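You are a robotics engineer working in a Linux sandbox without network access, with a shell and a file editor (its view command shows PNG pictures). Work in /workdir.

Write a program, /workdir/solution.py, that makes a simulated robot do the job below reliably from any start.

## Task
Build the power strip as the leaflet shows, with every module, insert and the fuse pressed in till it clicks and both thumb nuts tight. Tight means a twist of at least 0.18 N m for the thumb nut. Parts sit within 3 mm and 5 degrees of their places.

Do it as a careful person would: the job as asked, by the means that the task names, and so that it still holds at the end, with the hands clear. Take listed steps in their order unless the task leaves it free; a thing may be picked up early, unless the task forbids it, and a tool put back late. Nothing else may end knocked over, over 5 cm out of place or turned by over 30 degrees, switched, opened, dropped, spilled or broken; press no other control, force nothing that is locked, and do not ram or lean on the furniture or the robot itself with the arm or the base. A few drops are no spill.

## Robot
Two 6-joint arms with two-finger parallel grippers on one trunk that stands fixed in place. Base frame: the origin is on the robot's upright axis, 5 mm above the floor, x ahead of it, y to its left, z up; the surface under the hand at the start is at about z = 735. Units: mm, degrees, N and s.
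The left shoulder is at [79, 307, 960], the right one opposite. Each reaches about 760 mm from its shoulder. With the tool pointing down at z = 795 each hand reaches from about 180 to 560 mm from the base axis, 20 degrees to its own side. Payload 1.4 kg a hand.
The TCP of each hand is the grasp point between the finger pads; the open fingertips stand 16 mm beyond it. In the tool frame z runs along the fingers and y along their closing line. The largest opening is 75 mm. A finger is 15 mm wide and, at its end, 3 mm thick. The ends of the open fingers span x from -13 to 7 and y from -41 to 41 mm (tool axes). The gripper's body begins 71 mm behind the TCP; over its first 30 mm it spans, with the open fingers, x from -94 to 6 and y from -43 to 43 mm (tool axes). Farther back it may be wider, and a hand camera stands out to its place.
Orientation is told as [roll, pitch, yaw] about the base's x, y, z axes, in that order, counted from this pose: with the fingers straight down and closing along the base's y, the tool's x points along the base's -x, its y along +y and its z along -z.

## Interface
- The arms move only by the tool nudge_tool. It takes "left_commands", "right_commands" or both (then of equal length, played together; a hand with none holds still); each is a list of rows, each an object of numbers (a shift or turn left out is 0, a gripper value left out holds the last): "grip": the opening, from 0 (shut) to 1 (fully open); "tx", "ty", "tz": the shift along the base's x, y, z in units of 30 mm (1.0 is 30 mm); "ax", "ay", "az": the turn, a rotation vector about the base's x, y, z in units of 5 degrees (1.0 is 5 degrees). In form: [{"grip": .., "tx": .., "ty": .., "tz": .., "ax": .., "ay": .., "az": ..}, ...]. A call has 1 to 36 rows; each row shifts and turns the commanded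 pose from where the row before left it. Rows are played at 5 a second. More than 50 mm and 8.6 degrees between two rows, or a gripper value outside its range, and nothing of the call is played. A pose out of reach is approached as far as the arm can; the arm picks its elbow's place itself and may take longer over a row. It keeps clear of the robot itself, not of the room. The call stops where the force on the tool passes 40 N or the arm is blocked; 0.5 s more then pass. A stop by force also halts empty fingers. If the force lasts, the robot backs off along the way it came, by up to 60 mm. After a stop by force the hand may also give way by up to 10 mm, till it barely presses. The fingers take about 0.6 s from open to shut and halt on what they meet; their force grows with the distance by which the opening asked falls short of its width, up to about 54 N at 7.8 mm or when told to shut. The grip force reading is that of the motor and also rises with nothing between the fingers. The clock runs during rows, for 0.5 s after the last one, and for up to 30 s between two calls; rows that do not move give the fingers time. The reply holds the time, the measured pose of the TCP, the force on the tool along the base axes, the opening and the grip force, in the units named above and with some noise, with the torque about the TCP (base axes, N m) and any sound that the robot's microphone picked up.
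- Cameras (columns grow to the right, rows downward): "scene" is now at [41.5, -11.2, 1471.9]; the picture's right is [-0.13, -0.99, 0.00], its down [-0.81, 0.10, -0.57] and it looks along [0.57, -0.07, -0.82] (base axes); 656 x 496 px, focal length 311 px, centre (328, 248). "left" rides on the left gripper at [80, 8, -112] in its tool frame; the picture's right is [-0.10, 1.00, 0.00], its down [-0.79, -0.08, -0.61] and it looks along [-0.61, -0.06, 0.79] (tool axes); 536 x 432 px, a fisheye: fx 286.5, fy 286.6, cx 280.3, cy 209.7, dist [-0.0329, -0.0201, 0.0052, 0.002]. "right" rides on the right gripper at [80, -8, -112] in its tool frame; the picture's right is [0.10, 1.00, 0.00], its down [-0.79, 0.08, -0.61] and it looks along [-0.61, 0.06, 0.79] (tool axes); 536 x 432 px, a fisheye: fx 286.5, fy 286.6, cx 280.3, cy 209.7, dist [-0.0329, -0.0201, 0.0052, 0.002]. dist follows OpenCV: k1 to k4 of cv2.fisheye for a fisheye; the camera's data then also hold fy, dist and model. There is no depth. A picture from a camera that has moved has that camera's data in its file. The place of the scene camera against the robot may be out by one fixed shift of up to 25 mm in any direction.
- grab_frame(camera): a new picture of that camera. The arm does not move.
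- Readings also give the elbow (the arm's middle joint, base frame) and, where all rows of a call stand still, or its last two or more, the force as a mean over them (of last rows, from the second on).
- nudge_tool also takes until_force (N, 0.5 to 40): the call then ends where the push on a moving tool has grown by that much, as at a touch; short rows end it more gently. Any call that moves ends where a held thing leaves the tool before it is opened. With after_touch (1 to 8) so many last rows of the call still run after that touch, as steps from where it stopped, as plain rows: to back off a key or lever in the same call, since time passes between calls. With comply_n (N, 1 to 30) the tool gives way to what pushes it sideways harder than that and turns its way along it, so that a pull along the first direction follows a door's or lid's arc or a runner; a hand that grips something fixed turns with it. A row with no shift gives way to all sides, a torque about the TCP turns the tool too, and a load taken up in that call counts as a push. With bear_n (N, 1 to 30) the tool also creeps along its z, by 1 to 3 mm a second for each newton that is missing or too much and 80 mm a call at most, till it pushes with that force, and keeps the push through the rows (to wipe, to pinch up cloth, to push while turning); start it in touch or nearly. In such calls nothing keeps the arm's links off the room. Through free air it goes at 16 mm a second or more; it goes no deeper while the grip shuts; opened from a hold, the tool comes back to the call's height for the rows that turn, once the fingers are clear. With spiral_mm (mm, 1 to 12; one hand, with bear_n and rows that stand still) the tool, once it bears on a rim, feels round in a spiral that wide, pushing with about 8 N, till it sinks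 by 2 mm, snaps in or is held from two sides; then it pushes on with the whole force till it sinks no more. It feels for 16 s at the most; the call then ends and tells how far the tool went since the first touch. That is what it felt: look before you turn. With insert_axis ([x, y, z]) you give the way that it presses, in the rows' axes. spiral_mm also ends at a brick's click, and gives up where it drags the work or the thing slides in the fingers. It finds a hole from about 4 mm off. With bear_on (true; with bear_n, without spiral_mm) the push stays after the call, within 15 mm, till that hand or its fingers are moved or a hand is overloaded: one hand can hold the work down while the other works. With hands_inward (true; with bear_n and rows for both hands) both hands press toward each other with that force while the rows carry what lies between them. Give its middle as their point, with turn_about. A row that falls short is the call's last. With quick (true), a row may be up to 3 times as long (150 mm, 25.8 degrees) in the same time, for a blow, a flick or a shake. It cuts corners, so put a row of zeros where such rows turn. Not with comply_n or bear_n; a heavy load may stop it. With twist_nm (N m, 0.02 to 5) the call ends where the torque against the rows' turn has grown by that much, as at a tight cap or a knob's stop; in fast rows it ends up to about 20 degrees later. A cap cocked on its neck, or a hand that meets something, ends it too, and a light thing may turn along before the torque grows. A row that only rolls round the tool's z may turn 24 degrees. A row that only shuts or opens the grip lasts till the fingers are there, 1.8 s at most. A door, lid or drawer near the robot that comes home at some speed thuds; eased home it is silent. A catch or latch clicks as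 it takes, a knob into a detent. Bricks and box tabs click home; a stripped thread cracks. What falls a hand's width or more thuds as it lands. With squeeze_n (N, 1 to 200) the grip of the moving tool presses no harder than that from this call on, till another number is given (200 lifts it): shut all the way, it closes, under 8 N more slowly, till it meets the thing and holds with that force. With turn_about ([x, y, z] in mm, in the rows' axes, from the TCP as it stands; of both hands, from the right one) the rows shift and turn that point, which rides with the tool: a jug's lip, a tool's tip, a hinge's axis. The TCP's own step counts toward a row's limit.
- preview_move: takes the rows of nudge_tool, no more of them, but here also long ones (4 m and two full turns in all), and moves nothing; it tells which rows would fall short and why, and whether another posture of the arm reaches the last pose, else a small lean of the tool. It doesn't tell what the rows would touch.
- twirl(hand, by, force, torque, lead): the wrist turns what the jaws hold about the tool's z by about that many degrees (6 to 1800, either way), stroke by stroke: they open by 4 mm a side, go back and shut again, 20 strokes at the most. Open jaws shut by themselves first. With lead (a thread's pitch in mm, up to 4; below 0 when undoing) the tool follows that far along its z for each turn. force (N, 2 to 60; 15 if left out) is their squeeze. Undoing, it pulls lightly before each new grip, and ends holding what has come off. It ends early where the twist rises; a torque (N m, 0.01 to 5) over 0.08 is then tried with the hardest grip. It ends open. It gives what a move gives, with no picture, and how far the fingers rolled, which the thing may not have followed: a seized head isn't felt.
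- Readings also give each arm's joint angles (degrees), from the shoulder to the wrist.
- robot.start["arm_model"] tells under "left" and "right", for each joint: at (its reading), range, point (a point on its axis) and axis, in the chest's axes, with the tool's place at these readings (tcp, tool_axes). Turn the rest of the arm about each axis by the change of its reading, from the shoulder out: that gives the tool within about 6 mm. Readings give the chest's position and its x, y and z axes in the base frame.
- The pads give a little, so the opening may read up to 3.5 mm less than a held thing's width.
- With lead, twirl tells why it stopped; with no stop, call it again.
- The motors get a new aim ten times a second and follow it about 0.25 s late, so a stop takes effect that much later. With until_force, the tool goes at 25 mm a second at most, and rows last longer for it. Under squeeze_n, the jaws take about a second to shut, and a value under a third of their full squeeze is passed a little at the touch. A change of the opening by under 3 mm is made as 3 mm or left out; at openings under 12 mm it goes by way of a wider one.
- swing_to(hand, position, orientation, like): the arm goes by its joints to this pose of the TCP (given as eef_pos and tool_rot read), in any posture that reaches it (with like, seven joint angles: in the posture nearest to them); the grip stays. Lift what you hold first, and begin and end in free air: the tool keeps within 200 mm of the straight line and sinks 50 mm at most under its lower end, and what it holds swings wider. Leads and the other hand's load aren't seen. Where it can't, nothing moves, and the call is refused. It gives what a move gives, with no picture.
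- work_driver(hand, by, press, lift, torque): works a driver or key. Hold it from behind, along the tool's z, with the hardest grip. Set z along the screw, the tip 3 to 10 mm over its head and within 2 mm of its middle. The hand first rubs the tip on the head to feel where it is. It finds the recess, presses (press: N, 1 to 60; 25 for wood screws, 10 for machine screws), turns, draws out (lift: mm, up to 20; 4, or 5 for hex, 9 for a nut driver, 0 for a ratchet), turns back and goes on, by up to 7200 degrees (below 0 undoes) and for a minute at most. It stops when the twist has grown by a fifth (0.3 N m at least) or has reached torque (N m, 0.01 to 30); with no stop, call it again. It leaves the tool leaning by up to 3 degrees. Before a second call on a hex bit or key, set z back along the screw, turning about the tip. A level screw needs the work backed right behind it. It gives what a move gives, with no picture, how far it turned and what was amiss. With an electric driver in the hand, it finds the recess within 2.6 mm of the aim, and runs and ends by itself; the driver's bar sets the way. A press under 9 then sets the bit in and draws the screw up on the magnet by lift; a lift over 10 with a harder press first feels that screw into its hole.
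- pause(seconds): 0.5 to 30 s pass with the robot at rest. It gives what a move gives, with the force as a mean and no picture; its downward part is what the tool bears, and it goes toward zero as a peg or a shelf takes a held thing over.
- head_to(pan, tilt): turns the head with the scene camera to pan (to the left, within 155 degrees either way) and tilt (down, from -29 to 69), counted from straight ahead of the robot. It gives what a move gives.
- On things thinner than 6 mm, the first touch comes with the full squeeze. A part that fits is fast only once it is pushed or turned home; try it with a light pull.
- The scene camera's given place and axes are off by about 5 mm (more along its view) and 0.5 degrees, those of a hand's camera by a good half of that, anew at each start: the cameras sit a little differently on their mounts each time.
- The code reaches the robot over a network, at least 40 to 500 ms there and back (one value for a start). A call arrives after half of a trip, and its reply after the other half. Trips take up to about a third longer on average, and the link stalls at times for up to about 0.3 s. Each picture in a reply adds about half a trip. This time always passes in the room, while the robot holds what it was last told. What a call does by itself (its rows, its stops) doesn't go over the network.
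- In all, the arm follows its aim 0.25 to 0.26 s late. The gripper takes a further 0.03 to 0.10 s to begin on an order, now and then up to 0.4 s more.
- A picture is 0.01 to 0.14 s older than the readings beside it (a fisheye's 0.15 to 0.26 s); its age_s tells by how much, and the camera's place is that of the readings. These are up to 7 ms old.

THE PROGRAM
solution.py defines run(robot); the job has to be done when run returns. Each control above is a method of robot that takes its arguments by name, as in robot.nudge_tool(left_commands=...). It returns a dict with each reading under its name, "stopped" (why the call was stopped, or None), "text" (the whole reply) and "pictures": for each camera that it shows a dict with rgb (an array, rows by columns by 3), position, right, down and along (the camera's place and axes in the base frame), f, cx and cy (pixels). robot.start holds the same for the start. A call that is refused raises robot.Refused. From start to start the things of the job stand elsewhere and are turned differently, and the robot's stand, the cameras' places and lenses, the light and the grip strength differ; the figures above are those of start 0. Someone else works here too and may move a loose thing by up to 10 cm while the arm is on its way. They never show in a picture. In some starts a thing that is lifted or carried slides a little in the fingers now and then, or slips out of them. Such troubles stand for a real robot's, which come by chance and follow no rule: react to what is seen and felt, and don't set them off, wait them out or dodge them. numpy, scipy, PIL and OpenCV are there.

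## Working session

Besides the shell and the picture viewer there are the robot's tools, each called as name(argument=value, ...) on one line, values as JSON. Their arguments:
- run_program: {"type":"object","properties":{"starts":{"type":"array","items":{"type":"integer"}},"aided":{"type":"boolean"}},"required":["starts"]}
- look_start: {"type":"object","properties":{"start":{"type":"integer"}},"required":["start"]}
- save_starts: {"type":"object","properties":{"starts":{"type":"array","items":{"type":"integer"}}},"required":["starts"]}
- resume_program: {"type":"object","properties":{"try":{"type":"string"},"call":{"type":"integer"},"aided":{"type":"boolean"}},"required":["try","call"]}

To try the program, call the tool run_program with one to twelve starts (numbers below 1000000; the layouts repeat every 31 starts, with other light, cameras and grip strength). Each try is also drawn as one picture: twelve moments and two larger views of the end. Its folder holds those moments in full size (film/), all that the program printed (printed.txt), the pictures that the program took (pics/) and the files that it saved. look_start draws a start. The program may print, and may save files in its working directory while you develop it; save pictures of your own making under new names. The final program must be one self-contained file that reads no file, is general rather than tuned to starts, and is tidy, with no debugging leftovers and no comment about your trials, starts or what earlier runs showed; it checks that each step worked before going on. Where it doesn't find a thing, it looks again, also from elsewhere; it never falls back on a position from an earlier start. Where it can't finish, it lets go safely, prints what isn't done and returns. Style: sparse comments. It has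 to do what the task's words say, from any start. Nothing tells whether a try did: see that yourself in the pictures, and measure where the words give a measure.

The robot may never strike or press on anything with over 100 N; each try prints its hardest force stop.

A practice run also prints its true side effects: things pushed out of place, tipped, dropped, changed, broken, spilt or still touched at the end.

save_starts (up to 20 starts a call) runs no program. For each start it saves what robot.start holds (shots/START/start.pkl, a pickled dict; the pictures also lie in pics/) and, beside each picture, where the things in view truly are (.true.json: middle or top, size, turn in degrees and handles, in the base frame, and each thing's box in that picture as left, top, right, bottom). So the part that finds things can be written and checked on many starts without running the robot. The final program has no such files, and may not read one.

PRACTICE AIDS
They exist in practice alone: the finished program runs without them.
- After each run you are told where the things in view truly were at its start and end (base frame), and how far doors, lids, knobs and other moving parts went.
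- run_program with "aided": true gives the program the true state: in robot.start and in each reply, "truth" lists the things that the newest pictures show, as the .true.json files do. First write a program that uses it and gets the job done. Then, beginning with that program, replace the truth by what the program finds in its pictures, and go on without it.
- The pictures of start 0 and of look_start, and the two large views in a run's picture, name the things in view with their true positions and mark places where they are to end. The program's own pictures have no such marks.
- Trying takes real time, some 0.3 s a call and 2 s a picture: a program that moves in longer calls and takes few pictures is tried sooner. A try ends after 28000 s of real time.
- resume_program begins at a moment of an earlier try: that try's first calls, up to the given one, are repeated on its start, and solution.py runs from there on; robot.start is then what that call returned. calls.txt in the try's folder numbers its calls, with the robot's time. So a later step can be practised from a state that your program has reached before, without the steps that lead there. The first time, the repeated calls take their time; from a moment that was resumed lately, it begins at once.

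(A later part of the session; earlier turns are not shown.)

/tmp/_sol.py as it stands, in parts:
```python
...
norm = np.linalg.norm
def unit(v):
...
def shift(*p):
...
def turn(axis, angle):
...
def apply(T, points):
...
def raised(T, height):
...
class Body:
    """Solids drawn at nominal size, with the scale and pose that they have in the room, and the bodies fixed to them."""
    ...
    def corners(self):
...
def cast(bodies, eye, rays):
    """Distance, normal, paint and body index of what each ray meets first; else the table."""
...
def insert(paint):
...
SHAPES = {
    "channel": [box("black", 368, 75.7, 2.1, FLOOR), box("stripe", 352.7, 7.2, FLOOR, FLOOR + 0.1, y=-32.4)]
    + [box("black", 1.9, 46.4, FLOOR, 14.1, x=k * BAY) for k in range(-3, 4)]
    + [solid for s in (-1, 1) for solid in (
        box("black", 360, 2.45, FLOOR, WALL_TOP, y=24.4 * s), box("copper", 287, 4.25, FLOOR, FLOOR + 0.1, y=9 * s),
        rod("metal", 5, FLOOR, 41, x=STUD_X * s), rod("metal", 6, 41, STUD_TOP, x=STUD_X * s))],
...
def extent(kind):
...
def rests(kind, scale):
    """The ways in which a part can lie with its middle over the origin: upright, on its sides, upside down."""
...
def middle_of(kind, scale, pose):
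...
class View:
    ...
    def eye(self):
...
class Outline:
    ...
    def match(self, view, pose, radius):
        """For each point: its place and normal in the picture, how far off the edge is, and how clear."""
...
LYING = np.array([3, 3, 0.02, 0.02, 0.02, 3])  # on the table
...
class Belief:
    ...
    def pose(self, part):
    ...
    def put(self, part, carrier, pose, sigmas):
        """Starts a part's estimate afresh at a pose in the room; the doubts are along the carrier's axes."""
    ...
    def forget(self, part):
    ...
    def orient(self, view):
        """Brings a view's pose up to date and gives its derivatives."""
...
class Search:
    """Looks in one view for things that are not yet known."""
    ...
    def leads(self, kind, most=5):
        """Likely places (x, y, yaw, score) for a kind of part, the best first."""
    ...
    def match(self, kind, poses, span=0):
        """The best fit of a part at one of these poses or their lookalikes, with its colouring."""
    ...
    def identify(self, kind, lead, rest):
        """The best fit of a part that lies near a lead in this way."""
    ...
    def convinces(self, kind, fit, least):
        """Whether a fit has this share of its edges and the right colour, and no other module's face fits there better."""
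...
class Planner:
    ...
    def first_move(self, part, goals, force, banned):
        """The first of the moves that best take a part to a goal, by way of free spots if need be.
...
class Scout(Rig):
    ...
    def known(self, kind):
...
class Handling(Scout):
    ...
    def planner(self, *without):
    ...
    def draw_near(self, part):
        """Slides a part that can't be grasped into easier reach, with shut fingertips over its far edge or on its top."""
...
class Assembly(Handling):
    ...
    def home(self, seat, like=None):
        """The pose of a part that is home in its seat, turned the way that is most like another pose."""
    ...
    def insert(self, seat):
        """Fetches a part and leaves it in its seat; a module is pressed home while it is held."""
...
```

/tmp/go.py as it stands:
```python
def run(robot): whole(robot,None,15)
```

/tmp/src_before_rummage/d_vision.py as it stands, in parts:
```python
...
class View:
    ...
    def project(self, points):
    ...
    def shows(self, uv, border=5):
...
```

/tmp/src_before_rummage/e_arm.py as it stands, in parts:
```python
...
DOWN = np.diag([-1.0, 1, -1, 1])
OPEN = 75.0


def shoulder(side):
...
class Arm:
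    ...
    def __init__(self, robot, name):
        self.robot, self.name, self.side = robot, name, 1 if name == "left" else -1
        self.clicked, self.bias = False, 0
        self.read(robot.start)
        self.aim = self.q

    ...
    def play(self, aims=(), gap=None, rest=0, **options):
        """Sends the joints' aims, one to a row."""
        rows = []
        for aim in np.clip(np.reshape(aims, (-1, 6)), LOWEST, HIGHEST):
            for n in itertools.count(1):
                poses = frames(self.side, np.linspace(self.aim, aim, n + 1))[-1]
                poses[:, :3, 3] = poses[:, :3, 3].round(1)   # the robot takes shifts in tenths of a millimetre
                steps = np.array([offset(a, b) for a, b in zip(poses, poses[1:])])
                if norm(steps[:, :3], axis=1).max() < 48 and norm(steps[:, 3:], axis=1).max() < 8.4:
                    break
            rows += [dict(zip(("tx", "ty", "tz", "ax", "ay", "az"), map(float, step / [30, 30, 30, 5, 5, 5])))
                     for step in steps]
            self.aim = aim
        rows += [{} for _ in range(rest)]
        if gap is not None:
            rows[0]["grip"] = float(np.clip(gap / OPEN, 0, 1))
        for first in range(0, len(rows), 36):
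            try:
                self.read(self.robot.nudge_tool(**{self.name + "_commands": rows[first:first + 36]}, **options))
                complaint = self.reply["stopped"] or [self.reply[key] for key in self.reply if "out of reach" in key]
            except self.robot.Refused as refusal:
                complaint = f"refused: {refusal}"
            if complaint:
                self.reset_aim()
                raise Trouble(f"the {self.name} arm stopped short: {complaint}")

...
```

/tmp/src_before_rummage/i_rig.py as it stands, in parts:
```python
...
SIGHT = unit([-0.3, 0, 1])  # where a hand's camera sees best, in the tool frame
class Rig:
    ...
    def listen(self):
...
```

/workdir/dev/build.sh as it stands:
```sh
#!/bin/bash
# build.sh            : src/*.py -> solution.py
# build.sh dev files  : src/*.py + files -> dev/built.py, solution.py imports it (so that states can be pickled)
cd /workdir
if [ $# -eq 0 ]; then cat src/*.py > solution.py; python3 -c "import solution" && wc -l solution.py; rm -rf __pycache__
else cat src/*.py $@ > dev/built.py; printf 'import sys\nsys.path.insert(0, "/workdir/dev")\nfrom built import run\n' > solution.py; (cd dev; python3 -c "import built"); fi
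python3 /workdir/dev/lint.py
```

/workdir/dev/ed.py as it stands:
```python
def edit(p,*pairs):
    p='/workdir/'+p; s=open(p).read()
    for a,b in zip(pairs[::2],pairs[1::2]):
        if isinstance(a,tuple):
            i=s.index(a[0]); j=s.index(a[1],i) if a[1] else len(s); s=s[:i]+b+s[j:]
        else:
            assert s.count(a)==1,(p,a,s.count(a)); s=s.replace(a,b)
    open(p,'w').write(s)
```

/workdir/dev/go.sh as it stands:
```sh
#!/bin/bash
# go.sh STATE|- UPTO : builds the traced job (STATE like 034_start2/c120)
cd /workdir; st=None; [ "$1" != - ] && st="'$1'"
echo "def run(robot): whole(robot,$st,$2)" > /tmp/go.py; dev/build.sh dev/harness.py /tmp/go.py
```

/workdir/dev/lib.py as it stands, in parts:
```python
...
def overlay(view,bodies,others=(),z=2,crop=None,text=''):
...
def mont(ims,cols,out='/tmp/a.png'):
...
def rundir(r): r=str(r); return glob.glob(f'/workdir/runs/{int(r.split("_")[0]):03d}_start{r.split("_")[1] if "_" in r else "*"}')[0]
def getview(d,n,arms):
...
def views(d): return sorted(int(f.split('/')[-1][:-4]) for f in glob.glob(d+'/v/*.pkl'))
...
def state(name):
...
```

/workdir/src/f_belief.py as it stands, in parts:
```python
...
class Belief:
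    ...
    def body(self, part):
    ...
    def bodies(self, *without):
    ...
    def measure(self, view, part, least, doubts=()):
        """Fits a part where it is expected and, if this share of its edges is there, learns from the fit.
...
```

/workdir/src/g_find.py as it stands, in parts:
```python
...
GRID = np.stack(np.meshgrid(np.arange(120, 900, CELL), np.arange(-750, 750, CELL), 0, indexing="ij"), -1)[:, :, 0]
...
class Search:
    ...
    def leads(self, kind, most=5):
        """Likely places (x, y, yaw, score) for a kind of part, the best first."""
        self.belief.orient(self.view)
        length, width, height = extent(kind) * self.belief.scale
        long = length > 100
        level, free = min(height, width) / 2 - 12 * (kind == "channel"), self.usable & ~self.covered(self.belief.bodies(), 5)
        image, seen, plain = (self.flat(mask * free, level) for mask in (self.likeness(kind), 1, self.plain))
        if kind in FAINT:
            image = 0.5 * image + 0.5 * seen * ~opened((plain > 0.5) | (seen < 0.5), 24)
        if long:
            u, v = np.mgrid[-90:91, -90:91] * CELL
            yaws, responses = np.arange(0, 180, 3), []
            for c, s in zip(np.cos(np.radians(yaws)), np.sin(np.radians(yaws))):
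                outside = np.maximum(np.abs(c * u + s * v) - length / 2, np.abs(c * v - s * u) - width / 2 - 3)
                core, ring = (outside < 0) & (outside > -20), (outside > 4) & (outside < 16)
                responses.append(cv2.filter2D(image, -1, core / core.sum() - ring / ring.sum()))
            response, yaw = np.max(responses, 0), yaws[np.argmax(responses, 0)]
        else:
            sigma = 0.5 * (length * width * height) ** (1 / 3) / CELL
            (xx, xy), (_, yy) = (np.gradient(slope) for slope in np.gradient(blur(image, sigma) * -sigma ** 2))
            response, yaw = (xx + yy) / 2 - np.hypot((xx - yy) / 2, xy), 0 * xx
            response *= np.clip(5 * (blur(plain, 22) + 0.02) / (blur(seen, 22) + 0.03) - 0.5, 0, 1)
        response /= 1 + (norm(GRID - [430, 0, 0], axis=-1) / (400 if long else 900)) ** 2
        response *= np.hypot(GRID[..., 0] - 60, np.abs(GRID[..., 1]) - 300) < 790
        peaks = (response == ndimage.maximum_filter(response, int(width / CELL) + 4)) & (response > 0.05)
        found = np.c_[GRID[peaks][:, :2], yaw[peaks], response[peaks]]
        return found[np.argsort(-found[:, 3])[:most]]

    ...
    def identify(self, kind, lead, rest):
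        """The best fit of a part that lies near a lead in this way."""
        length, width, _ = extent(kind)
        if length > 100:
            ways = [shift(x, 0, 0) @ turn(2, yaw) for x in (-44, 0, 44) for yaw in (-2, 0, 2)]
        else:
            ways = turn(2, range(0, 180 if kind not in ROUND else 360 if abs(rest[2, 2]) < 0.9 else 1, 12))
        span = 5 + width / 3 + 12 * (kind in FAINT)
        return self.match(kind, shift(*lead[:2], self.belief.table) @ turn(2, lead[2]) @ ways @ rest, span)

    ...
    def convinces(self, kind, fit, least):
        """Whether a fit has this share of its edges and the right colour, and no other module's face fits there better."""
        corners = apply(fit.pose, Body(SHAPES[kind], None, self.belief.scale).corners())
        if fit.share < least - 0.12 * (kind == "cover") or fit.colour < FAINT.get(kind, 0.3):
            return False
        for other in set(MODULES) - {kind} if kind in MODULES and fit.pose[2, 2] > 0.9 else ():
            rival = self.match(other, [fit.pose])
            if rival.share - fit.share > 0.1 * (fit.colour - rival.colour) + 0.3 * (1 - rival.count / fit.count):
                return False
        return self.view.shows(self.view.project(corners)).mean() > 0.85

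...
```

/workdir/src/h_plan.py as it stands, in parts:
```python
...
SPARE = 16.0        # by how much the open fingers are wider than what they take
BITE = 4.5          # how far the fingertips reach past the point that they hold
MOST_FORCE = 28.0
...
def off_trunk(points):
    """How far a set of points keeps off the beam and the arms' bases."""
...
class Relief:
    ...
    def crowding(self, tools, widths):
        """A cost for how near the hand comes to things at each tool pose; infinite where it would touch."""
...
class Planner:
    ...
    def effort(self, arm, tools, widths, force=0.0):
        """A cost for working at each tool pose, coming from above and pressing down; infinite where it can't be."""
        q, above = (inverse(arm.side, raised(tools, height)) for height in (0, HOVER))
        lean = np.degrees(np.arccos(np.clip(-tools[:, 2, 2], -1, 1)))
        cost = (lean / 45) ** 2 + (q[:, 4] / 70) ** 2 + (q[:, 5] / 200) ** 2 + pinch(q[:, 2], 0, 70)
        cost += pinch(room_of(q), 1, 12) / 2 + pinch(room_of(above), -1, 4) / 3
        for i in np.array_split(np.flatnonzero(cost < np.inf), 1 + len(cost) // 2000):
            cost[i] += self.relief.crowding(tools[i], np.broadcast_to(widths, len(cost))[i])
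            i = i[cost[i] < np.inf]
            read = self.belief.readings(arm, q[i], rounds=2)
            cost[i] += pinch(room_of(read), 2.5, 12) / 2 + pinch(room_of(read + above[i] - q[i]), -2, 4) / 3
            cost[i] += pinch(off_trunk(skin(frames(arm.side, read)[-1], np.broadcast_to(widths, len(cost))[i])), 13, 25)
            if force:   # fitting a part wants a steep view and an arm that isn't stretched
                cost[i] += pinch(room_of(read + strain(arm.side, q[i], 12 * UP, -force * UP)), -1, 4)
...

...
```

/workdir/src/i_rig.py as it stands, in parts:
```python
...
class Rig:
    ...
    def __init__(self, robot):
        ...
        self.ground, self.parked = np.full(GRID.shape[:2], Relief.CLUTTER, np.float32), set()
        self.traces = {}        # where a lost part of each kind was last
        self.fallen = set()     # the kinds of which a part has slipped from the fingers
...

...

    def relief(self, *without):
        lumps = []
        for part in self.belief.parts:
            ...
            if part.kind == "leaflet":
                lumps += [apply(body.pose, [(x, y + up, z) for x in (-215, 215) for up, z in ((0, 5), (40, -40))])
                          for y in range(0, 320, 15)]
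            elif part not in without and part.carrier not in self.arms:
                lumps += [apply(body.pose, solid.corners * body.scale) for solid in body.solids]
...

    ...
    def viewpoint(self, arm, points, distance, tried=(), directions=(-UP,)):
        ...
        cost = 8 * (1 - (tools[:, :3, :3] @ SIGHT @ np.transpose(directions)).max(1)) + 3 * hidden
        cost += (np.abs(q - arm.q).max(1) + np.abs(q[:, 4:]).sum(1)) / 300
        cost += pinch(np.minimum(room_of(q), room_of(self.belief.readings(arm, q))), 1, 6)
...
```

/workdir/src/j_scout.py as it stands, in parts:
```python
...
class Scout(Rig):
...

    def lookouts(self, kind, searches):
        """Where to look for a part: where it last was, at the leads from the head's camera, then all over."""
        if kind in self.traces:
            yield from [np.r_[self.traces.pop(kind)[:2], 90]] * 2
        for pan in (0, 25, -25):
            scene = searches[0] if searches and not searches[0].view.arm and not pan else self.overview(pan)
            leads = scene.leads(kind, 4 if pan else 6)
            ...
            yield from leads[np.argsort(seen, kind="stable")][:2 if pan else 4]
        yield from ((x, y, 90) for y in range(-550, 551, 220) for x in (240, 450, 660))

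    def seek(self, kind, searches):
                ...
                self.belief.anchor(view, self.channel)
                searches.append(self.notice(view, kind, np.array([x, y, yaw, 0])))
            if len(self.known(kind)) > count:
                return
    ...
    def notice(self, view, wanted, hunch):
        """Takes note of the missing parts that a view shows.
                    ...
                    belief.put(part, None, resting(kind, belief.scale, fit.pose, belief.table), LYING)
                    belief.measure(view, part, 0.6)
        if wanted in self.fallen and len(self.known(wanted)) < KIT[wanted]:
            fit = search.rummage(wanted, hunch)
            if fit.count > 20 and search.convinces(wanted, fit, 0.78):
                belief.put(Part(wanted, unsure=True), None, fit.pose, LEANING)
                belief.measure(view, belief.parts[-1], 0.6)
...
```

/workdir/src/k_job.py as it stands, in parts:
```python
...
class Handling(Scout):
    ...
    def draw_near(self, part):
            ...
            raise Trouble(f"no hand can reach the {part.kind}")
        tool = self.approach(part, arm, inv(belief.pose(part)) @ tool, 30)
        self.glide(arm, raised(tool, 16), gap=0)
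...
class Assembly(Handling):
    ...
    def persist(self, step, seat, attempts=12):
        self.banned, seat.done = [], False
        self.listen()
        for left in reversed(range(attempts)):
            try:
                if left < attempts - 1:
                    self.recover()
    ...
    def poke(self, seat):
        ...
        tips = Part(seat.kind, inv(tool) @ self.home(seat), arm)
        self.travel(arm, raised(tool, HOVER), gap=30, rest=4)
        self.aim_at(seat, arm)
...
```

View /tmp/a.png

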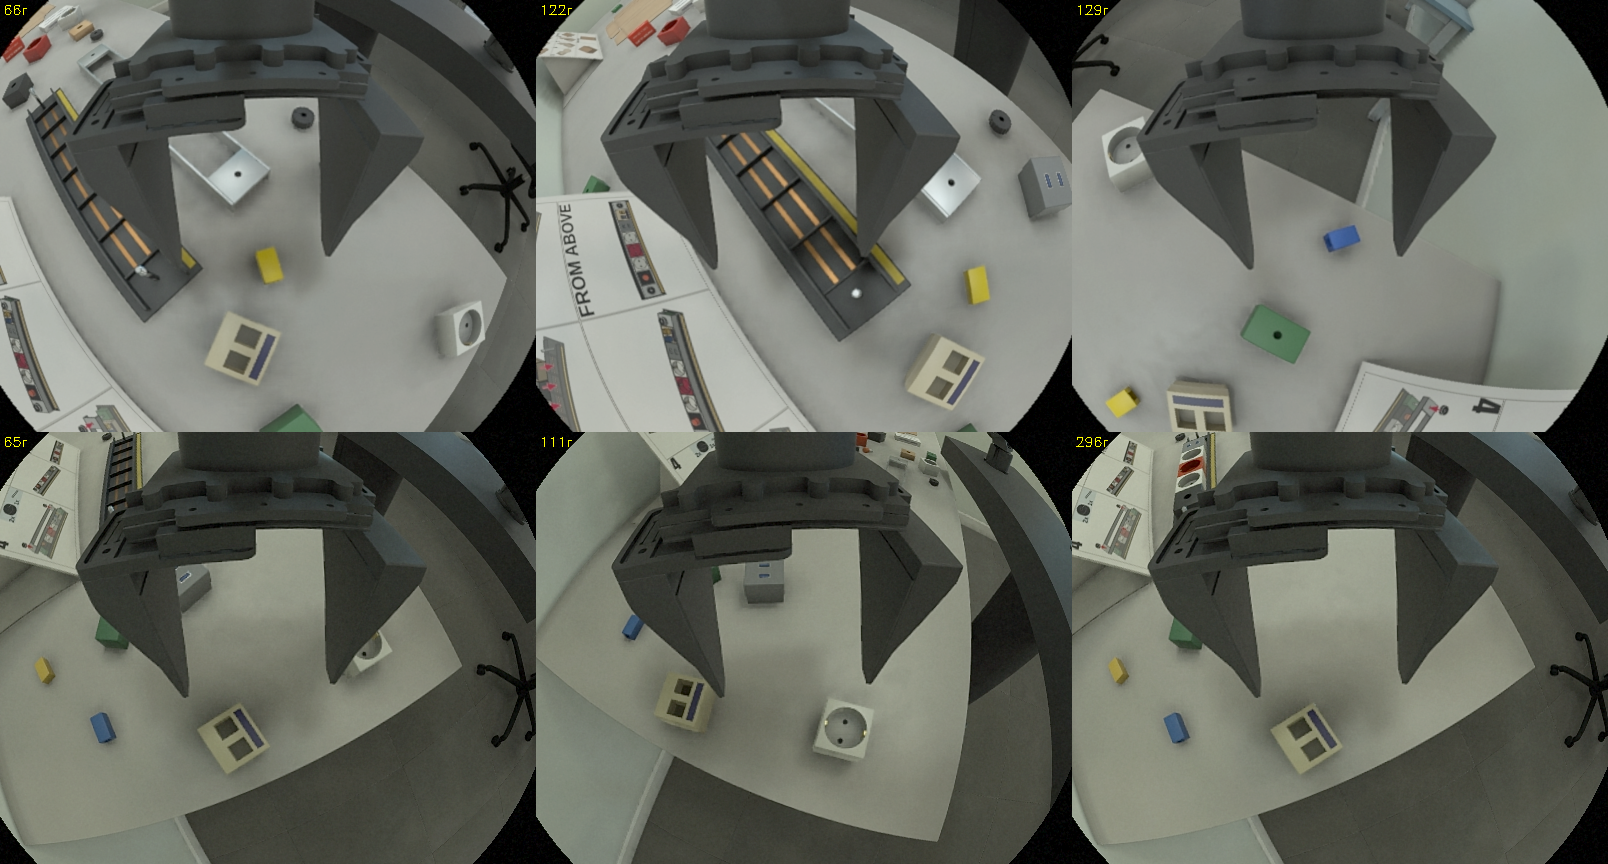

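```bash
cd /workdir && export OMP_NUM_THREADS=1 && cat src/c_parts.py; cat dev/idn.py | head -40
```

```text
# ---------------------------------------------------------------- the kit, at nominal size
# Each part has its origin under its middle. On the strip x runs from the fuse to the data module,
# and the yellow stripe lies towards -y.

FLOOR, WALL_TOP, STUD_TOP, STUD_X, BAY = 6.0, 19.4, 55.6, 162.0, 48.0
MODULE_H, BLOCK_H, INSERT_H, NUT_H, COVER_H = 36.0, 30.0, 29.0, 15.0, 20.7
PLATE, PLATE_LENGTH, POCKET_X = 4.0, 35.5, 11.15


def module(paint, *holes):
    return [box(paint, 47, 45, 11, MODULE_H, holes=holes), box(paint, 44.8, 44.9, 0, 11)]


def mains(paint):
    return module(paint, rod(paint, 38.7, 20, MODULE_H)) + [rod("hole", 4.9, 20, 20.1, x=x) for x in (-9.6, 9.6)]


def insert(paint):
    return [box(paint, 14.6, 16.6, 0, INSERT_H, holes=[box("hole", 12, 8.8, 20, INSERT_H)])]


def drawing(x, y, slant):
    corners = [(x + u, y + v + slant * u, z) for z in (0.1, 0) for u, v in ((-59, -12), (59, -12), (59, 12), (-59, 12))]
    return wedge("dark", corners, [(0, 1), (1, 2), (2, 3), (3, 0)])


SHAPES = {
    "channel": [box("black", 368, 75.7, 2.1, FLOOR), box("stripe", 352.7, 7.2, FLOOR, FLOOR + 0.1, y=-32.4)]
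    + [box("black", 1.9, 46.4, FLOOR, 14.1, x=k * BAY) for k in range(-3, 4)]
    + [solid for s in (-1, 1) for solid in (
        box("black", 360, 2.45, FLOOR, WALL_TOP, y=24.4 * s), box("copper", 287, 4.25, FLOOR, FLOOR + 0.1, y=9 * s),
        rod("metal", 5, FLOOR, 41, x=STUD_X * s), rod("metal", 6, 41, STUD_TOP, x=STUD_X * s))],
    "cover": [solid for s in (-1, 1) for solid in (
        box("metal", 360, 2.2, 0, COVER_H, y=24.9 * s),
        box("metal", PLATE_LENGTH, 47.6, COVER_H - PLATE, COVER_H, x=162.25 * s,
            holes=[rod("hole", 6.9, COVER_H - PLATE, COVER_H, x=STUD_X * s)]))],
    "fuse module": module("dark", rod("hole", 12.6, 16, MODULE_H)),
    "white module": mains("white"),
    "red module": mains("red"),
    "charger": module("grey") + [box("slot", 12.6, 4.8, MODULE_H, MODULE_H + 0.1, y=y) for y in (-9.1, 9.1)],
    "data module": module("beige", *(box("beige", 15.4, 17.4, 20, MODULE_H, x=POCKET_X * s) for s in (-1, 1)))
    + [box("label", 38.6, 7, MODULE_H, MODULE_H + 0.2, y=-16.1)],
    "end block": [box("green", 30, 45, 0, BLOCK_H, holes=[rod("hole", 6.8, 0, BLOCK_H)])],
    "blue insert": insert("blue"),
    "yellow insert": insert("yellow"),
    "fuse": [rod("orange", 17.5, 20.3, 31.4), rod("cream", 12, 5.1, 20.3), rod("metal", 11.4, 0.4, 5.1)],
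    "nut": [rod("dark", 24.9, 5, NUT_H, holes=[rod("dark", 6, 5, NUT_H)]), rod("dark", 13, 0, 5)],
    "leaflet": [box("metal", 420, 300, -4, 0, y=159), drawing(135.5, 71.5, 0), drawing(0, 78, -0.25),
                drawing(-134, 197, -0.25), rod("dark", 22, 0, 0.1, x=-121, y=133)],
}
UNSCALED, ROUND = ("fingers", "leaflet"), ("fuse", "nut")
MODULES = ("fuse module", "white module", "red module", "white module", "charger", "data module")
LEAFLET_LEAN = 60
YAWS = turn(2, np.arange(0, 360, 15))


def extent(kind):
    return np.ptp(Body(SHAPES[kind], None).corners(), axis=0)


def twins(kind):
    """The turns that leave a part as it is."""
    return turn(2, np.arange(0, 360, 15 if kind in ROUND else 360 if kind in ("data module", "channel") else 180))


def rests(kind, scale):
    """The ways in which a part can lie with its middle over the origin: upright, on its sides, upside down."""
    if kind in ("channel", "cover"):
        return [np.eye(4)]
    sides = [turn(1, 81 if kind == "fuse" else 90)] + ([] if kind in ROUND else [turn(0, 90), turn(1, -90), turn(0, -90)])
    tilts = [np.eye(4), *sides, turn(1, 180)][:3 if kind == "end block" else None]
    corners = Body(SHAPES[kind], None, scale).corners()
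    poses = [tilt @ shift(0, 0, -extent(kind)[2] * scale / 2) for tilt in tilts]
    return [raised(pose, -apply(pose, corners)[:, 2].min()) for pose in poses]


def resting(kind, scale, pose, level):
    """The nearest pose in which a part lies on a level surface."""
    poses = [pose]
    if kind == "end block":     # it is the same either way up
        poses = [*pose @ twins(kind), *pose @ shift(0, 0, BLOCK_H * scale) @ turn(1, 180) @ twins(kind)]
    pose, rest = max(itertools.product(poses, rests(kind, scale)), key=lambda pair: round(pair[0][2, :3] @ pair[1][2, :3], 3))
    stand = pose @ inv(rest)
    return shift(*stand[:2, 3], level) @ turn(2, bearing(stand[:3, 0])) @ rest


def lookalikes(kind, scale, pose, overturned=False):
    """A part's pose, then the others that it is easily mistaken for."""
    size, middle = extent(kind), shift(0, 0, extent(kind)[2] * scale / 2)
    if kind == "cover":
        return pose @ shift(np.outer([0, -1, 1], [PLATE_LENGTH * scale, 0, 0]))
    flips = turn(1, (0, 90 if kind == "end block" else 180))[:1 + (overturned or pose[2, 2] < 0.9)]
    spins = turn(2, np.arange(0, 360 / len(twins(kind)), 90 if np.ptp(size[:2]) < 3 else 180))
    return pose @ middle @ (flips[:, None] @ spins).reshape(-1, 4, 4) @ inv(middle)


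def middle_of(kind, scale, pose):
    return apply(pose, extent(kind)[2] * scale / 2 * UP)


def tumbles(kind, scale):
    """The ways in which a part can lie askew over the origin, a module with its face up."""
    leans = [np.eye(4)] + [yaw @ turn(1, lean) @ yaw.T for lean in (18, 36) for yaw in YAWS[::72 // lean]]
    poses = []
    for rest in rests(kind, scale)[:1 if kind in MODULES else None:1 + (kind == "nut")]:
        middle = shift(middle_of(kind, scale, rest))
        yaws = YAWS[:len(YAWS) // (len(twins(kind)) if abs(rest[2, 2]) > 0.9 else 1 if kind in ROUND else 2)]
        poses += [middle @ lean @ yaws @ inv(middle) @ rest for lean in leans]
    return np.concatenate(poses)


def finger_solids(gap):
    """The gripper as its own camera sees it, in the tool frame."""
    tip = [(7, 0, 16), (7, 2.5, 16), (-5, 0, 16), (-5, 2.5, 16), (7, 0.3, -9), (7, 7, -9), (-26, 0.3, -9), (-26, 7, -9)]
    root = tip[4:] + [(7, 27, -51), (7, 27, -71), (7, 3, -71), (-60, 1, -49), (-94, 1, -62), (-94, 27, -62), (-94, 1, -71)]
    solids = [wedge("finger", list(itertools.product((-94, 8), (-45, 45), (-200, -63))))]
    for s in (-1, 1):
        for corners, lines in ((tip, [(0, 1), (0, 2), (1, 5), (2, 6)]), (root, [])):
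            solids.append(wedge("finger", [(x, s * (gap / 2 + y), z) for x, y, z in corners], lines))
    return solids


import sys,re,glob
T={};F={}
for f in [f for a in sys.argv[1:] for f in glob.glob(f'/workdir/runs/{int(a):03d}_*/ident.txt')]:
    for l in open(f):
        m=re.match(r"(\d+) ([a-z ]+) (\S+) (\S+) (\S+) n(\d+) rest(\d+) \[.*\] \('(.*)', (\d+)",l)
        if not m: continue
        k=m[2]; ok=int(m[9])<14 and ({'white module':'mains','red module':'mains'}.get(k,k.replace('blue','data').replace('yellow','data')) in m[8]) and (k!='fuse' or 'carrier' in m[8]) and (int(m[7])>45)==(k=='fuse' or 'insert' in k)
        (T if ok else F).setdefault(k,[]).append((float(m[4]),float(m[5]),f.split('start')[1].split('/')[0]+'@'+m[1]+('' if ok else ' r'+m[7]+' '+m[8][:9])))
for k in T:
    print(k,'| true worst',sorted(T[k])[:3],'| false best',sorted([x for x in F.get(k,[]) if x[1]>.15 and x[0]>.6])[::-1][:3])
```

```bash
cd /workdir && export OMP_NUM_THREADS=1 && sed -n '/^def sweep/,/^def /p' src/d_vision.py && cat > dev/ib.py <<'E'
# ib.py KINDS RUN_S... : identify benchmark on survey views
import sys; sys.path.insert(0,'/workdir/dev')
from lib import *
import copy
R={}
for r in sys.argv[2:]:
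    d=rundir(r); c=min(int(f.split('/c')[-1][:-4]) for f in glob.glob(d+'/c[0-9]*.pkl')); job=state(f'{r}/{c}'); B=job.belief
    want=[(p.kind,B.pose(p)) for p in B.parts if any(p.kind.startswith(k) for k in sys.argv[1].split(','))]
    extra={'53_24':(584,228),'53_69':(549,300)}.get(r)
    if extra and 'data' in sys.argv[1]: want.append(('data module',shift(*extra,B.table)))
    for p in list(B.parts[2:]): B.forget(p)
    for n in views(d):
        if not 14<n<c: continue
        v,D=getview(d,n,job.arms)
        if not v.arm: continue
        B.orient(v); S=None
        for kind,P in want:
            m=middle_of(kind,B.scale,P); C=apply(P,Body(SHAPES[kind],None,B.scale).corners())
            if norm(m-v.eye)>330 or not v.shows(v.project(C)).all() or (cast(v.screens,v.eye,unit(C-v.eye))[3]>=0).any(): continue
            S=S or Search(B,v); L=S.leads(kind,3); L=[l for l in L if norm(l[:2]-m[:2])<40]
            if not L: R.setdefault(kind,[]).append((0,f'{r}/{n} nolead')); continue
            t=time.time(); f=S.identify(kind,L[0],rests(kind,B.scale)[int(extent(kind).argmax()==2)]); e=norm(middle_of(kind,B.scale,f.pose)-m); t=time.time()-t
            ok=S.convinces(kind,f,.77)
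            R.setdefault(kind,[]).append((int(ok and e<14),f'{r}/{n} lead{norm(L[0][:2]-m[:2]):.0f} e{e:.0f} s{f.share:.2f} c{f.colour:.2f} {ok}'))
for k,v in R.items(): print(k,sum(a for a,_ in v),'/',len(v),[b for a,b in v if not a])
E
(python3 dev/ib.py data,fuse,white,red,charger,end,blue,yellow,nut 53_{21,22,23,24,25,26} > /tmp/o1 &  python3 dev/ib.py data,fuse,white,red,charger,end,blue,yellow,nut 53_{27,28,29,30,65,69} > /tmp/o2; wait; cat /tmp/o1 /tmp/o2)
```

```text
def sweep(view, body, span, others=(), heights=(0,), turns=(0,), grain=2.2):
    """Slides a body over a square of places, in steps of so many pixels; gives the best pose and its score."""
    outline = Outline(view, body, others, pitch=4.0)
    if len(outline.points) < 8:
        return body.pose, 0.0
    pick = np.linspace(0, len(outline.points) - 1, min(len(outline.points), 120)).astype(int)
    expected, weight, known = outline.expected[pick], outline.weight[pick], outline.expected[pick].any(1)
    middle = np.median(apply(body.pose, outline.points[pick]), axis=0)
    step = max(grain * norm(middle - view.eye) / view.focal[0], span / 14)
    line = np.arange(-int(span / step), int(span / step) + 1) * step
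    shifts = np.array([(x, y, z) for x in line for y in line for z in heights], np.float32)
    reach = 0.8 * step * view.focal[0] / norm(middle - view.eye)
    best = body.pose, 0.0
    for a in turns:
        pose = moved(body.pose, np.array([0, 0, 0, 0, 0, a]), middle)
        _, across = outline.lay(view, pose, outline.points[pick], outline.tangents[pick])
        uv = view.project(apply(pose, outline.points[pick]) + shifts[:, None])
        before, after = sample(view.tones, uv - reach * across), sample(view.tones, uv + reach * across)
        strength = norm(after - before, axis=-1)
        strength = np.where(known, np.clip(2 * ((after - before) * expected).sum(-1), 0, strength), strength)
        strength /= (3 + 0.012 * (after + before)[..., 0]) * outline.faintest[pick] ** 1.6
        score = (strength ** 2 / (1 + strength ** 2) * view.shows(uv, 3)) @ weight / weight.sum()
        if score.max() > best[1]:
            best = shift(shifts[score.argmax()]) @ pose, score.max()
    return best


def locate(view, body, spread, others):
nut 37 / 37 []
charger 8 / 12 ['53_21/17 nolead', '53_21/19 nolead', '53_21/57 nolead', '53_25/55 nolead']
red module 16 / 17 ['53_24/96 lead1 e4 s0.71 c0.88 False']
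fuse module 10 / 16 ['53_22/35 lead13 e2 s0.63 c0.93 False', '53_22/49 lead7 e1 s0.71 c0.86 False', '53_23/39 lead0 e5 s0.77 c0.95 False', '53_24/106 lead1 e3 s0.66 c0.91 False', '53_26/49 nolead', '53_26/88 nolead']
fuse 15 / 16 ['53_24/18 lead17 e17 s0.66 c0.43 False']
end block 15 / 16 ['53_21/51 lead3 e0 s0.74 c0.84 False']
data module 7 / 9 ['53_24/66 lead6 e35 s0.44 c0.00 False', '53_26/84 lead5 e32 s0.56 c-0.02 False']
blue insert 12 / 12 []
yellow insert 20 / 20 []
white module 13 / 18 ['53_21/57 nolead', '53_22/62 nolead', '53_25/64 nolead', '53_26/22 nolead', '53_26/84 nolead']
nut 37 / 37 []
yellow insert 13 / 13 []
fuse module 13 / 16 ['53_65/49 lead11 e4 s0.71 c0.86 False', '53_65/57 lead9 e3 s0.71 c0.90 False', '53_69/61 lead1 e1 s0.69 c0.81 False']
fuse 17 / 17 []
end block 22 / 24 ['53_27/36 lead8 e1 s0.74 c0.90 False', '53_29/33 lead4 e0 s0.76 c0.88 False']
white module 14 / 19 ['53_27/38 lead15 e0 s0.89 c0.05 False', '53_27/64 nolead', '53_65/105 lead39 e5 s0.78 c-0.02 False', '53_69/49 nolead', '53_69/89 nolead']
red module 7 / 8 ['53_69/87 lead8 e0 s0.77 c0.85 False']
charger 10 / 11 ['53_69/55 lead16 e1 s0.97 c-0.01 False']
blue insert 12 / 12 []
data module 6 / 7 ['53_69/65 lead10 e29 s0.55 c0.00 False']
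```

```bash
cd /workdir && export OMP_NUM_THREADS=1 && for d in runs/053_*; do echo $(basename $d | cut -c10-) $(grep -o "see [0-9]* fuse module [0-9.]*" $d/log.txt | awk '{printf "%s ", $5}'); done; python3 - <<'E'
import sys; sys.path.insert(0,'/workdir/dev')
from lib import *
top=[];bot=[]
for a in ('53_22/35','53_22/49','53_24/106','53_65/49','53_65/57','53_69/61'):
    r,n=a.split('/'); d=rundir(r); c=min(int(f.split('/c')[-1][:-4]) for f in glob.glob(d+'/c[0-9]*.pkl')); job=state(f'{r}/{c}'); B=job.belief
    P=B.pose(job.known('fuse module')[0])
    for p in list(B.parts[2:]): B.forget(p)
    v,D=getview(d,int(n),job.arms); S=Search(B,v); f=S.identify('fuse module',np.r_[P[:2,3],0,0],np.eye(4)); b=Body(SHAPES['fuse module'],f.pose,B.scale)
    c=v.project(middle_of('fuse module',B.scale,f.pose)); W=100
    x0,y0=np.clip(c-W/2,0,np.array(v.rgb.shape[1::-1])-W).astype(int); cr=(x0,y0,x0+W,y0+W)
    top.append(overlay(v,[b],z=2.6,crop=cr,text=a+' %.2f'%f.share)); bot.append(overlay(v,[],z=2.6,crop=cr))
mont(top+bot,6)
E
sed -n '/def measure/,/def anchor/p' src/f_belief.py | head -70
```

```text
21 1.00 0.96 0.88 0.84 0.42 0.73 0.63
22 1.00 0.96 0.99 0.95 0.97 0.94 0.93 0.94 0.91 0.96
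23 0.98 0.90 0.77 0.88 0.77 0.61 0.83
24 1.00 0.98 0.96 0.98 0.80 0.86 0.89 0.46 0.48 0.88
25 1.00 1.00 0.92 0.85 0.86 0.88 0.68
26 1.00 0.79 0.94 0.94 0.80 0.65 0.69
27 1.00 0.99 0.94 0.94 0.58 0.79 0.90
28 1.00 0.77 0.93 0.97 0.77 0.69 0.87
29 1.00 0.97 0.97 0.92 0.94 0.93 0.90 0.89 0.68 0.90
30 1.00 0.10 0.10 0.98 0.95 0.98 0.98 1.00 0.91 0.64
65 0.98 0.66 0.95 0.96 0.96 0.95 0.98 0.81 0.96 0.91 0.67 0.84 0.83
69 1.00 0.95 0.90 0.89 0.78 0.86 0.92
    def measure(self, view, part, least, doubts=()):
        """Fits a part where it is expected and, if this share of its edges is there, learns from the fit.

        Unless it fits well, the doubts are added, and stay if they make it fit clearly better."""
        H, (body, others), best = self.expect(view, part), self.assembly(part), None
        ray = np.r_[body.pose[:3, 3] - view.eye, 0, 0, 0] * 0.3 / np.ptp(body.bounds(), axis=0).max()    # sizes are a little off
        plenty, fewest = (0.86, 150) if part.kind == "channel" else (least + 0.1, 15)
        for factor, handicap in ((0, 0), (1, 0.05), (4, 0.08)):
            P = self.P.copy()
            for slots, sigmas in doubts:
                P[slots, slots] += np.diag(sigmas) ** 2 * factor ** 2
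            S = H @ P @ H.T + np.diag([0.05] * 3 + [0.02] * 3) ** 2 + np.outer(ray, ray)
            fit = locate(view, body, S, others)
            step = offset(body.pose, fit.pose)
            score = fit.share - handicap - (step @ np.linalg.solve(S, step) > 40)
            if not best or score > best[0]:
                best = score, fit, P, S, step
            if score > plenty or not doubts or fit.expected < fewest:
                break
        score, fit, P, S, step = best
        fit.good = score >= least
        if fit.good:
            link = P @ H.T
            self.x += link @ np.linalg.solve(S, step)
            P -= link @ np.linalg.solve(np.eye(6) + fit.info @ S, fit.info) @ link.T
            self.P = (P + P.T) / 2
            for each in self.parts:
                each.local, self.x[each.slots] = moved(each.local, self.x[each.slots]), 0
        return fit

    def anchor(self, view, channel, least=0.66):
```

View /tmp/a.png

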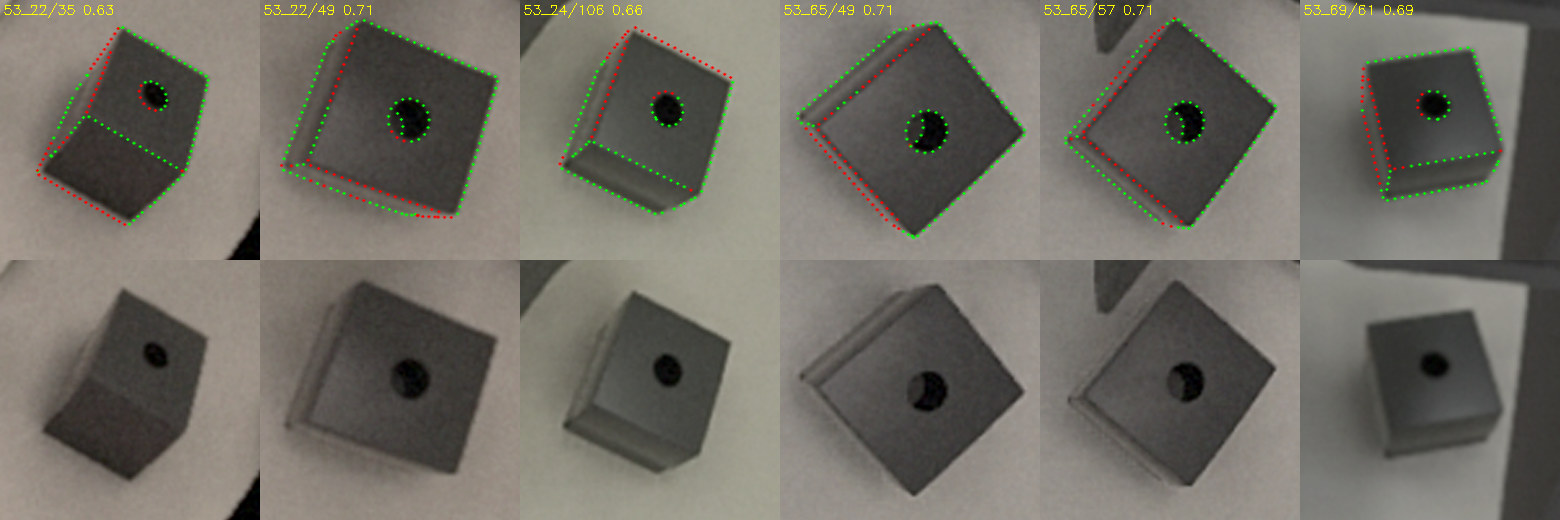

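```bash
cd /workdir && cat runs/0{40,45,51}_*/ident.txt | python3 -c "
import sys,re,collections
C=collections.defaultdict(list)
for l in sys.stdin:
    m=re.match(r\"(\d+) ([a-z ]+) (\S+) (\S+) (\S+) n(\d+) rest(\d+) \[(.*)\] \('(.*)', (\d+)\",l)
    if m and .62<float(m[4])<.82 and float(m[5])>.65 and ('module' in m[2] or 'charger' in m[2] or 'block' in m[2]): C[m[2],m[7],m[9],int(m[10])<20].append((m[4],m[5],m[6]))
for k,v in sorted(C.items()): print(k,len(v),v[:6])
"
```

```text
('charger', '0', 'charger module', False) 4 [('0.71', '0.88', '33'), ('0.73', '0.87', '35'), ('0.71', '0.86', '36'), ('0.72', '0.87', '35')]
('charger', '0', 'charger module', True) 4 [('0.79', '0.68', '102'), ('0.75', '0.77', '71'), ('0.79', '0.91', '91'), ('0.74', '0.80', '22')]
('charger', '0', 'end block', False) 1 [('0.67', '0.67', '21')]
('charger', '180', 'charger module', False) 4 [('0.72', '0.87', '33'), ('0.74', '0.82', '35'), ('0.72', '0.82', '36'), ('0.77', '0.86', '34')]
('charger', '90', 'charger module', False) 16 [('0.65', '0.82', '32'), ('0.72', '0.80', '37'), ('0.72', '0.80', '37'), ('0.72', '0.80', '37'), ('0.67', '0.80', '40'), ('0.68', '0.80', '39')]
('charger', '90', 'end block', False) 2 [('0.67', '0.76', '21'), ('0.64', '0.68', '22')]
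('data module', '0', 'paper clips', False) 1 [('0.68', '0.97', '8')]
('data module', '90', 'welcome box left lid wing', False) 5 [('0.63', '0.84', '10'), ('0.63', '0.84', '10'), ('0.64', '0.80', '10'), ('0.63', '0.81', '12'), ('0.65', '0.80', '11')]
('end block', '0', 'end block', True) 19 [('0.72', '0.82', '81'), ('0.68', '0.83', '28'), ('0.81', '0.83', '70'), ('0.78', '0.87', '90'), ('0.81', '0.84', '86'), ('0.73', '0.85', '89')]
('fuse module', '0', 'end block', False) 1 [('0.72', '0.79', '70')]
('fuse module', '0', 'fuse module', True) 9 [('0.80', '0.96', '87'), ('0.70', '0.86', '113'), ('0.64', '0.74', '119'), ('0.77', '0.95', '118'), ('0.76', '0.91', '102'), ('0.75', '0.91', '102')]
('fuse module', '180', 'fuse module', True) 1 [('0.78', '0.80', '103')]
('red module', '0', 'mains module', False) 1 [('0.67', '0.79', '39')]
('red module', '0', 'mains module', True) 5 [('0.73', '0.86', '101'), ('0.81', '0.89', '152'), ('0.80', '0.94', '124'), ('0.71', '0.90', '142'), ('0.67', '0.67', '34')]
```

```bash
cd /workdir && export OMP_NUM_THREADS=1 && python3 - <<'E'
import sys; sys.path.insert(0,'dev')
from ed import edit
edit('src/i_rig.py',
('''                lumps += [apply(body.pose, [(x, y + up, z)''','''            elif part not in without'''),
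'''                lumps += self.boards(body.pose)
''',
'''    def relief(self, *without):
''','''    def boards(self, leaflet):
        """Lumps for the leaflet's board, and for those of other jobs that may stand about in line with it beyond the kit."""
        along = apply(inv(leaflet), [body.pose[:3, 3] for body in self.belief.bodies()])[:, 0]
        spans = [(-215, 215, 5), (-1500, min(*along, -520) - 130, 120), (max(*along, 520) + 130, 1500, 120)]
        return [apply(leaflet, [(x, y + up, z) for x in ends for up, z in ((0, front), (40, -40))])
                for *ends, front in spans for y in range(0, 320, 15)]

    def relief(self, *without):
''',
'''        cost += (np.abs(q - arm.q).max(1)''',
'''        cost += 6 * (off_trunk(np.linspace(middle, middle - distance * tools[:, :3, :3] @ SIGHT, 15, axis=1)) < 15)
        cost += (np.abs(q - arm.q).max(1)''')
edit('src/e_arm.py',
'''        self.clicked, self.bias = False, 0
''','''        self.clicked, self.bias, self.berth = False, 0, BERTH
''',
'''OPEN = 75.0
''','''OPEN = 75.0
BERTH = 13.0    # how far a hand keeps off the trunk; the robot wants more in some postures
''',
'''            if complaint:
''','''            if complaint:
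                self.berth += 4 * ("robot's body" in str(complaint))
''')
edit('src/h_plan.py',
'''        for i in np.array_split(''','''        widths = np.broadcast_to(widths, len(cost))
        for i in np.array_split(''',
'''crowding(tools[i], np.broadcast_to(widths, len(cost))[i])''','''crowding(tools[i], widths[i])''',
'''np.broadcast_to(widths, len(cost))[i])), 13, 25)''','''np.maximum(widths[i], PEEP - SPARE))) - arm.berth, 0, 12)''',
'''BITE = 4.5 ''','''PEEP = 30.0         # the least opening through which a hand's camera looks
BITE = 4.5 ''')
edit('src/k_job.py',
'''@ tool, 30)''','''@ tool, PEEP)''','''gap=30, rest=4''','''gap=PEEP, rest=4''',
'''        self.listen()
        for left in''','''        self.listen()
        for arm in self.arms:
            arm.berth = BERTH
        for left in''')
edit('src/g_find.py',
'''        response /= 1 + (norm(GRID - [430, 0, 0], axis=-1) / (400 if long else 900)) ** 2
''','''        middle = self.belief.pose(self.belief.parts[0])[:2, 3] if self.belief.parts else (430, 0)
        away = norm(GRID[..., :2] - middle, axis=-1)
        response /= 1 + ((away / 400) ** 2 if long else (away / 680) ** 6)
''',
'''            ways = turn(2, range(0, 180 if kind not in ROUND else 360 if abs(rest[2, 2]) < 0.9 else 1, 12))
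''','''            lopsided = kind == "data module" or kind in ROUND and abs(rest[2, 2]) < 0.9
            ways = turn(2, range(0, 360 if lopsided else 1 if kind in ROUND else 180, 12))
''',
'''        if fit.share < least - 0.12 * (kind == "cover") or''','''        gloss = {"cover": 0.12, "fuse module": max(fit.colour - 0.76, 0)}.get(kind, 0)    # mirroring hides some edges
        if fit.share < least - gloss or''')
edit('src/j_scout.py',
('''    def lookouts(self''','''        for pan in (0, 25, -25)'''),
'''    def guesses(self, kind, searches):
        """Where a part may be: at the leads from the head's camera, or else anywhere round the channel."""
''',
'''        yield from ((x, y, 90) for y in range(-550, 551, 220) for x in (240, 450, 660))
''','''        yield from ((x, y + self.belief.pose(self.channel)[1, 3] / 2, 90) for y in range(-550, 551, 220) for x in (240, 450, 660))

    def lookouts(self, kind, searches):
        """Where to look for a part: twice where it was last had or glimpsed, once at each guess."""
        def trace():
            return [np.r_[self.traces.pop(kind)[:2], 90]] * 2 if kind in self.traces else []

        yield from trace()
        for guess in self.guesses(kind, searches):
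            yield guess
            yield from trace()
''',
'''                searches.append(self.notice(view, kind, np.array([x, y, yaw, 0])))
''','''                searches.append(self.notice(view, kind, np.array([x, y, yaw, 0])))
''',
'''                    belief.measure(view, part, 0.6)
''','''                    belief.measure(view, part, 0.6)
                    self.traces.pop(kind, None)
                elif kind == wanted and fit.count > 20 and search.convinces(kind, fit, 0.62):
                    self.traces[kind] = fit.pose[:3, 3]
''')
edit('src/i_rig.py','''# where a lost part of each kind was last''','''# where a missing part of each kind was last had or glimpsed''')
E
grep -n "parts" src/f_belief.py | head -20
python3 dev/ib.py data,"fuse m" 53_{22,23,24,26,65,69}
```

```text
30:    """Estimates the arms' flaws, the cameras' mounts, the table's height, the kit's scale and the parts' poses."""
33:        self.x, self.P, self.parts = np.zeros(0), np.zeros((0, 0)), []
128:        return [self.body(part) for part in self.parts if part not in without]
131:        """Whether a point lies well inside one of the small parts."""
133:                   for part in self.parts if extent(part.kind).max() < 100)
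137:        body, riders = self.body(part), [each for each in self.parts if each.carrier is part]
145:        if part not in self.parts:
146:            self.parts.append(part)
154:        self.parts = [each for each in self.parts if each is not part]
209:            for each in self.parts:
217:        least -= 0.01 * sum(part.carrier is channel for part in self.parts)
fuse module 18 / 21 ['53_26/49 nolead', '53_26/88 nolead', '53_69/61 lead1 e1 s0.69 c0.81 False']
data module 10 / 10 []
```

```bash
cd /workdir && export OMP_NUM_THREADS=1 && python3 - <<'E'
import sys; sys.path.insert(0,'dev')
from ed import edit
edit('src/j_scout.py',
'''            return [np.r_[self.traces.pop(kind)[:2], 90]] * 2 if kind in self.traces else []
''','''            if kind in self.traces:
                yield from [np.r_[self.traces[kind][:2], 90]] * 2
                del self.traces[kind]
''')
E
python3 - <<'E'
import sys; sys.path.insert(0,'/workdir/dev')
from lib import *
job=state('53_26/451'); B=job.belief; job.banned=[]
for a in job.arms: a.berth=BERTH
part=job.known('blue insert')[0]
f=job.fingertips
def ft(*a):
    o=f(*a); print(a[1],o[0],o[1].name,'z',o[2][:3,2],'y',o[2][:3,1]); return o
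job.fingertips=ft
def ap(*a): raise SystemExit
job.approach=ap
try: job.draw_near(part)
except SystemExit: pass
P=B.pose(part); seat=job.seats[9]
for dx,dy in ((10,0),(20,0),(30,0),(10,80),(20,80),(30,-80),(20,-80),(40,-80),(60,-160)):
    B.put(part,None,shift(dx,dy,0)@P,LYING); t=time.time()
    m=job.planner(part).first_move(part,[(raised(job.home(seat),6),0)],5,[]); print(dx,dy,m.cost,m.arm.name,round(time.time()-t))
E
```

```text
[177.72 271.85 742.76] 5.388281277425561 left z [-0.72  0.19 -0.67] y [ 0.65 -0.17 -0.74]
[190.18 259.39 753.76] 1.400771998727202 left z [-0.53  0.   -0.85] y [ 0.85  0.   -0.53]
10 0 27.813308900022044 left 5
20 0 27.594485230185093 left 5
30 0 32.78439794125511 right 5
10 80 inf left 5
20 80 inf left 5
30 -80 24.035975975729524 right 5
20 -80 25.709296291493906 left 5
40 -80 22.26279492471367 left 5
60 -160 21.040911104503902 right 5
```

```bash
cd /workdir && export OMP_NUM_THREADS=1 && dev/go.sh 053_start26/c391 11
```

```text
(no output)
```

resume_program(try="053_start26", call=391)

```text
start 26: the program ran to its end; ended at 1415 s after 195 calls; force stops 1, the hardest at 40 N; side effects: none; picture: runs/056_start26/film.png
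truly, at the start (base frame, mm): module channel middle [383.0, 286.0, 763.0], turned -75.0 degrees; end block middle [216.0, 578.0, 750.0], turned 37.0 degrees; end block middle [272.0, -33.0, 750.0], turned -99.0 degrees; strip cover middle [282.0, 248.0, 746.0], turned -70.0 degrees; fuse module middle [219.0, 125.0, 754.0], turned 119.0 degrees; mains module middle [412.0, 514.0, 754.0], turned -79.0 degrees; mains module middle [389.0, 1.0, 754.0], turned -19.0 degrees; mains module middle [509.0, 183.0, 754.0], turned 112.0 degrees; charger module middle [578.0, 621.0, 754.0], turned 124.0 degrees; data module middle [310.0, 570.0, 754.0], turned -68.0 degrees; data insert middle [186.0, 257.0, 743.0], turned 50.0 degrees; data insert middle [198.0, 656.0, 743.0], turned -166.0 degrees; fuse carrier middle [479.0, -84.0, 743.0], turned 4.0 degrees; thumb nut middle [253.0, 57.0, 743.0], turned -62.0 degrees; thumb nut middle [457.0, 327.0, 743.0], turned 163.0 degrees; fuse block middle [362.0, -123.0, 745.0], turned -75.0 degrees
truly, at the end (base frame, mm): module channel middle [383.0, 286.0, 763.0], turned -75.0 degrees; end block middle [339.0, 444.0, 757.0], turned 105.0 degrees; end block middle [426.0, 128.0, 757.0], turned -75.0 degrees; strip cover middle [289.0, 242.0, 746.0], turned -70.0 degrees; fuse module middle [350.0, 403.0, 760.0], turned -74.0 degrees; mains module middle [363.0, 356.0, 760.0], turned 106.0 degrees; mains module middle [376.0, 309.0, 760.0], turned -75.0 degrees; mains module middle [389.0, 262.0, 760.0], turned 105.0 degrees; charger module middle [402.0, 215.0, 760.0], turned -75.0 degrees; data module middle [415.0, 168.0, 760.0], turned -75.0 degrees; data insert middle [412.0, 179.0, 776.0], turned -74.0 degrees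; data insert middle [418.0, 158.0, 776.0], turned -75.0 degrees; fuse carrier middle [350.0, 403.0, 775.0], turned -41.0 degrees; thumb nut middle [253.0, 57.0, 743.0], turned -62.0 degrees; thumb nut middle [457.0, 327.0, 743.0], turned 163.0 degrees; welcome box left lid wing middle [458.0, -529.0, 737.0], turned to 0.0 degrees (shut 90.0, open 0.0)
truly, parts that move: welcome box left lid wing turns from 90 (shut) to 0 (open) degrees: 0 at the start, 0 to 0 on the way, 0 at the end; welcome box lid flap turns from 90 (shut) to 0 (open) degrees: 0 at the start, 0 to 0 on the way, 0 at the end
blue insert: the left arm stopped short: ["row 11 (row 11: the arm would meet the robot's body; short by 6.0 mm and 1.0 degrees)"]
blue insert: the left arm stopped short: stopped in row 5 (left hand): the force on the tool passed its limit at 40 N (the readings are from after the stop); the commanded pose is now the measured one
blue insert: the left arm stopped short: ["row 8 (row 8: the arm would meet the robot's body; short by 8.0 mm and 2.0 degrees)"]
```

```bash
cd /workdir && python3 dev/lg.py 055_26
```

```text
Traceback (most recent call last):
  File "/workdir/dev/lg.py", line 3, in <module>
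    r=sys.argv[1]; d=glob.glob(f'/workdir/runs/{int(r.split("_")[0]):03d}_start{r.split("_")[1] if "_" in r else "*"}')[0]
                     ~~~~~~~~~~~~~~~~~~~~~~~~~~~~~~~~~~~~~~~~~~~~~~~~~~~~~~~~~~~~~~~~~~~~~~~~~~~~~~~~~~~~~~~~~~~~~~~~~~^^^
IndexError: list index out of range
```

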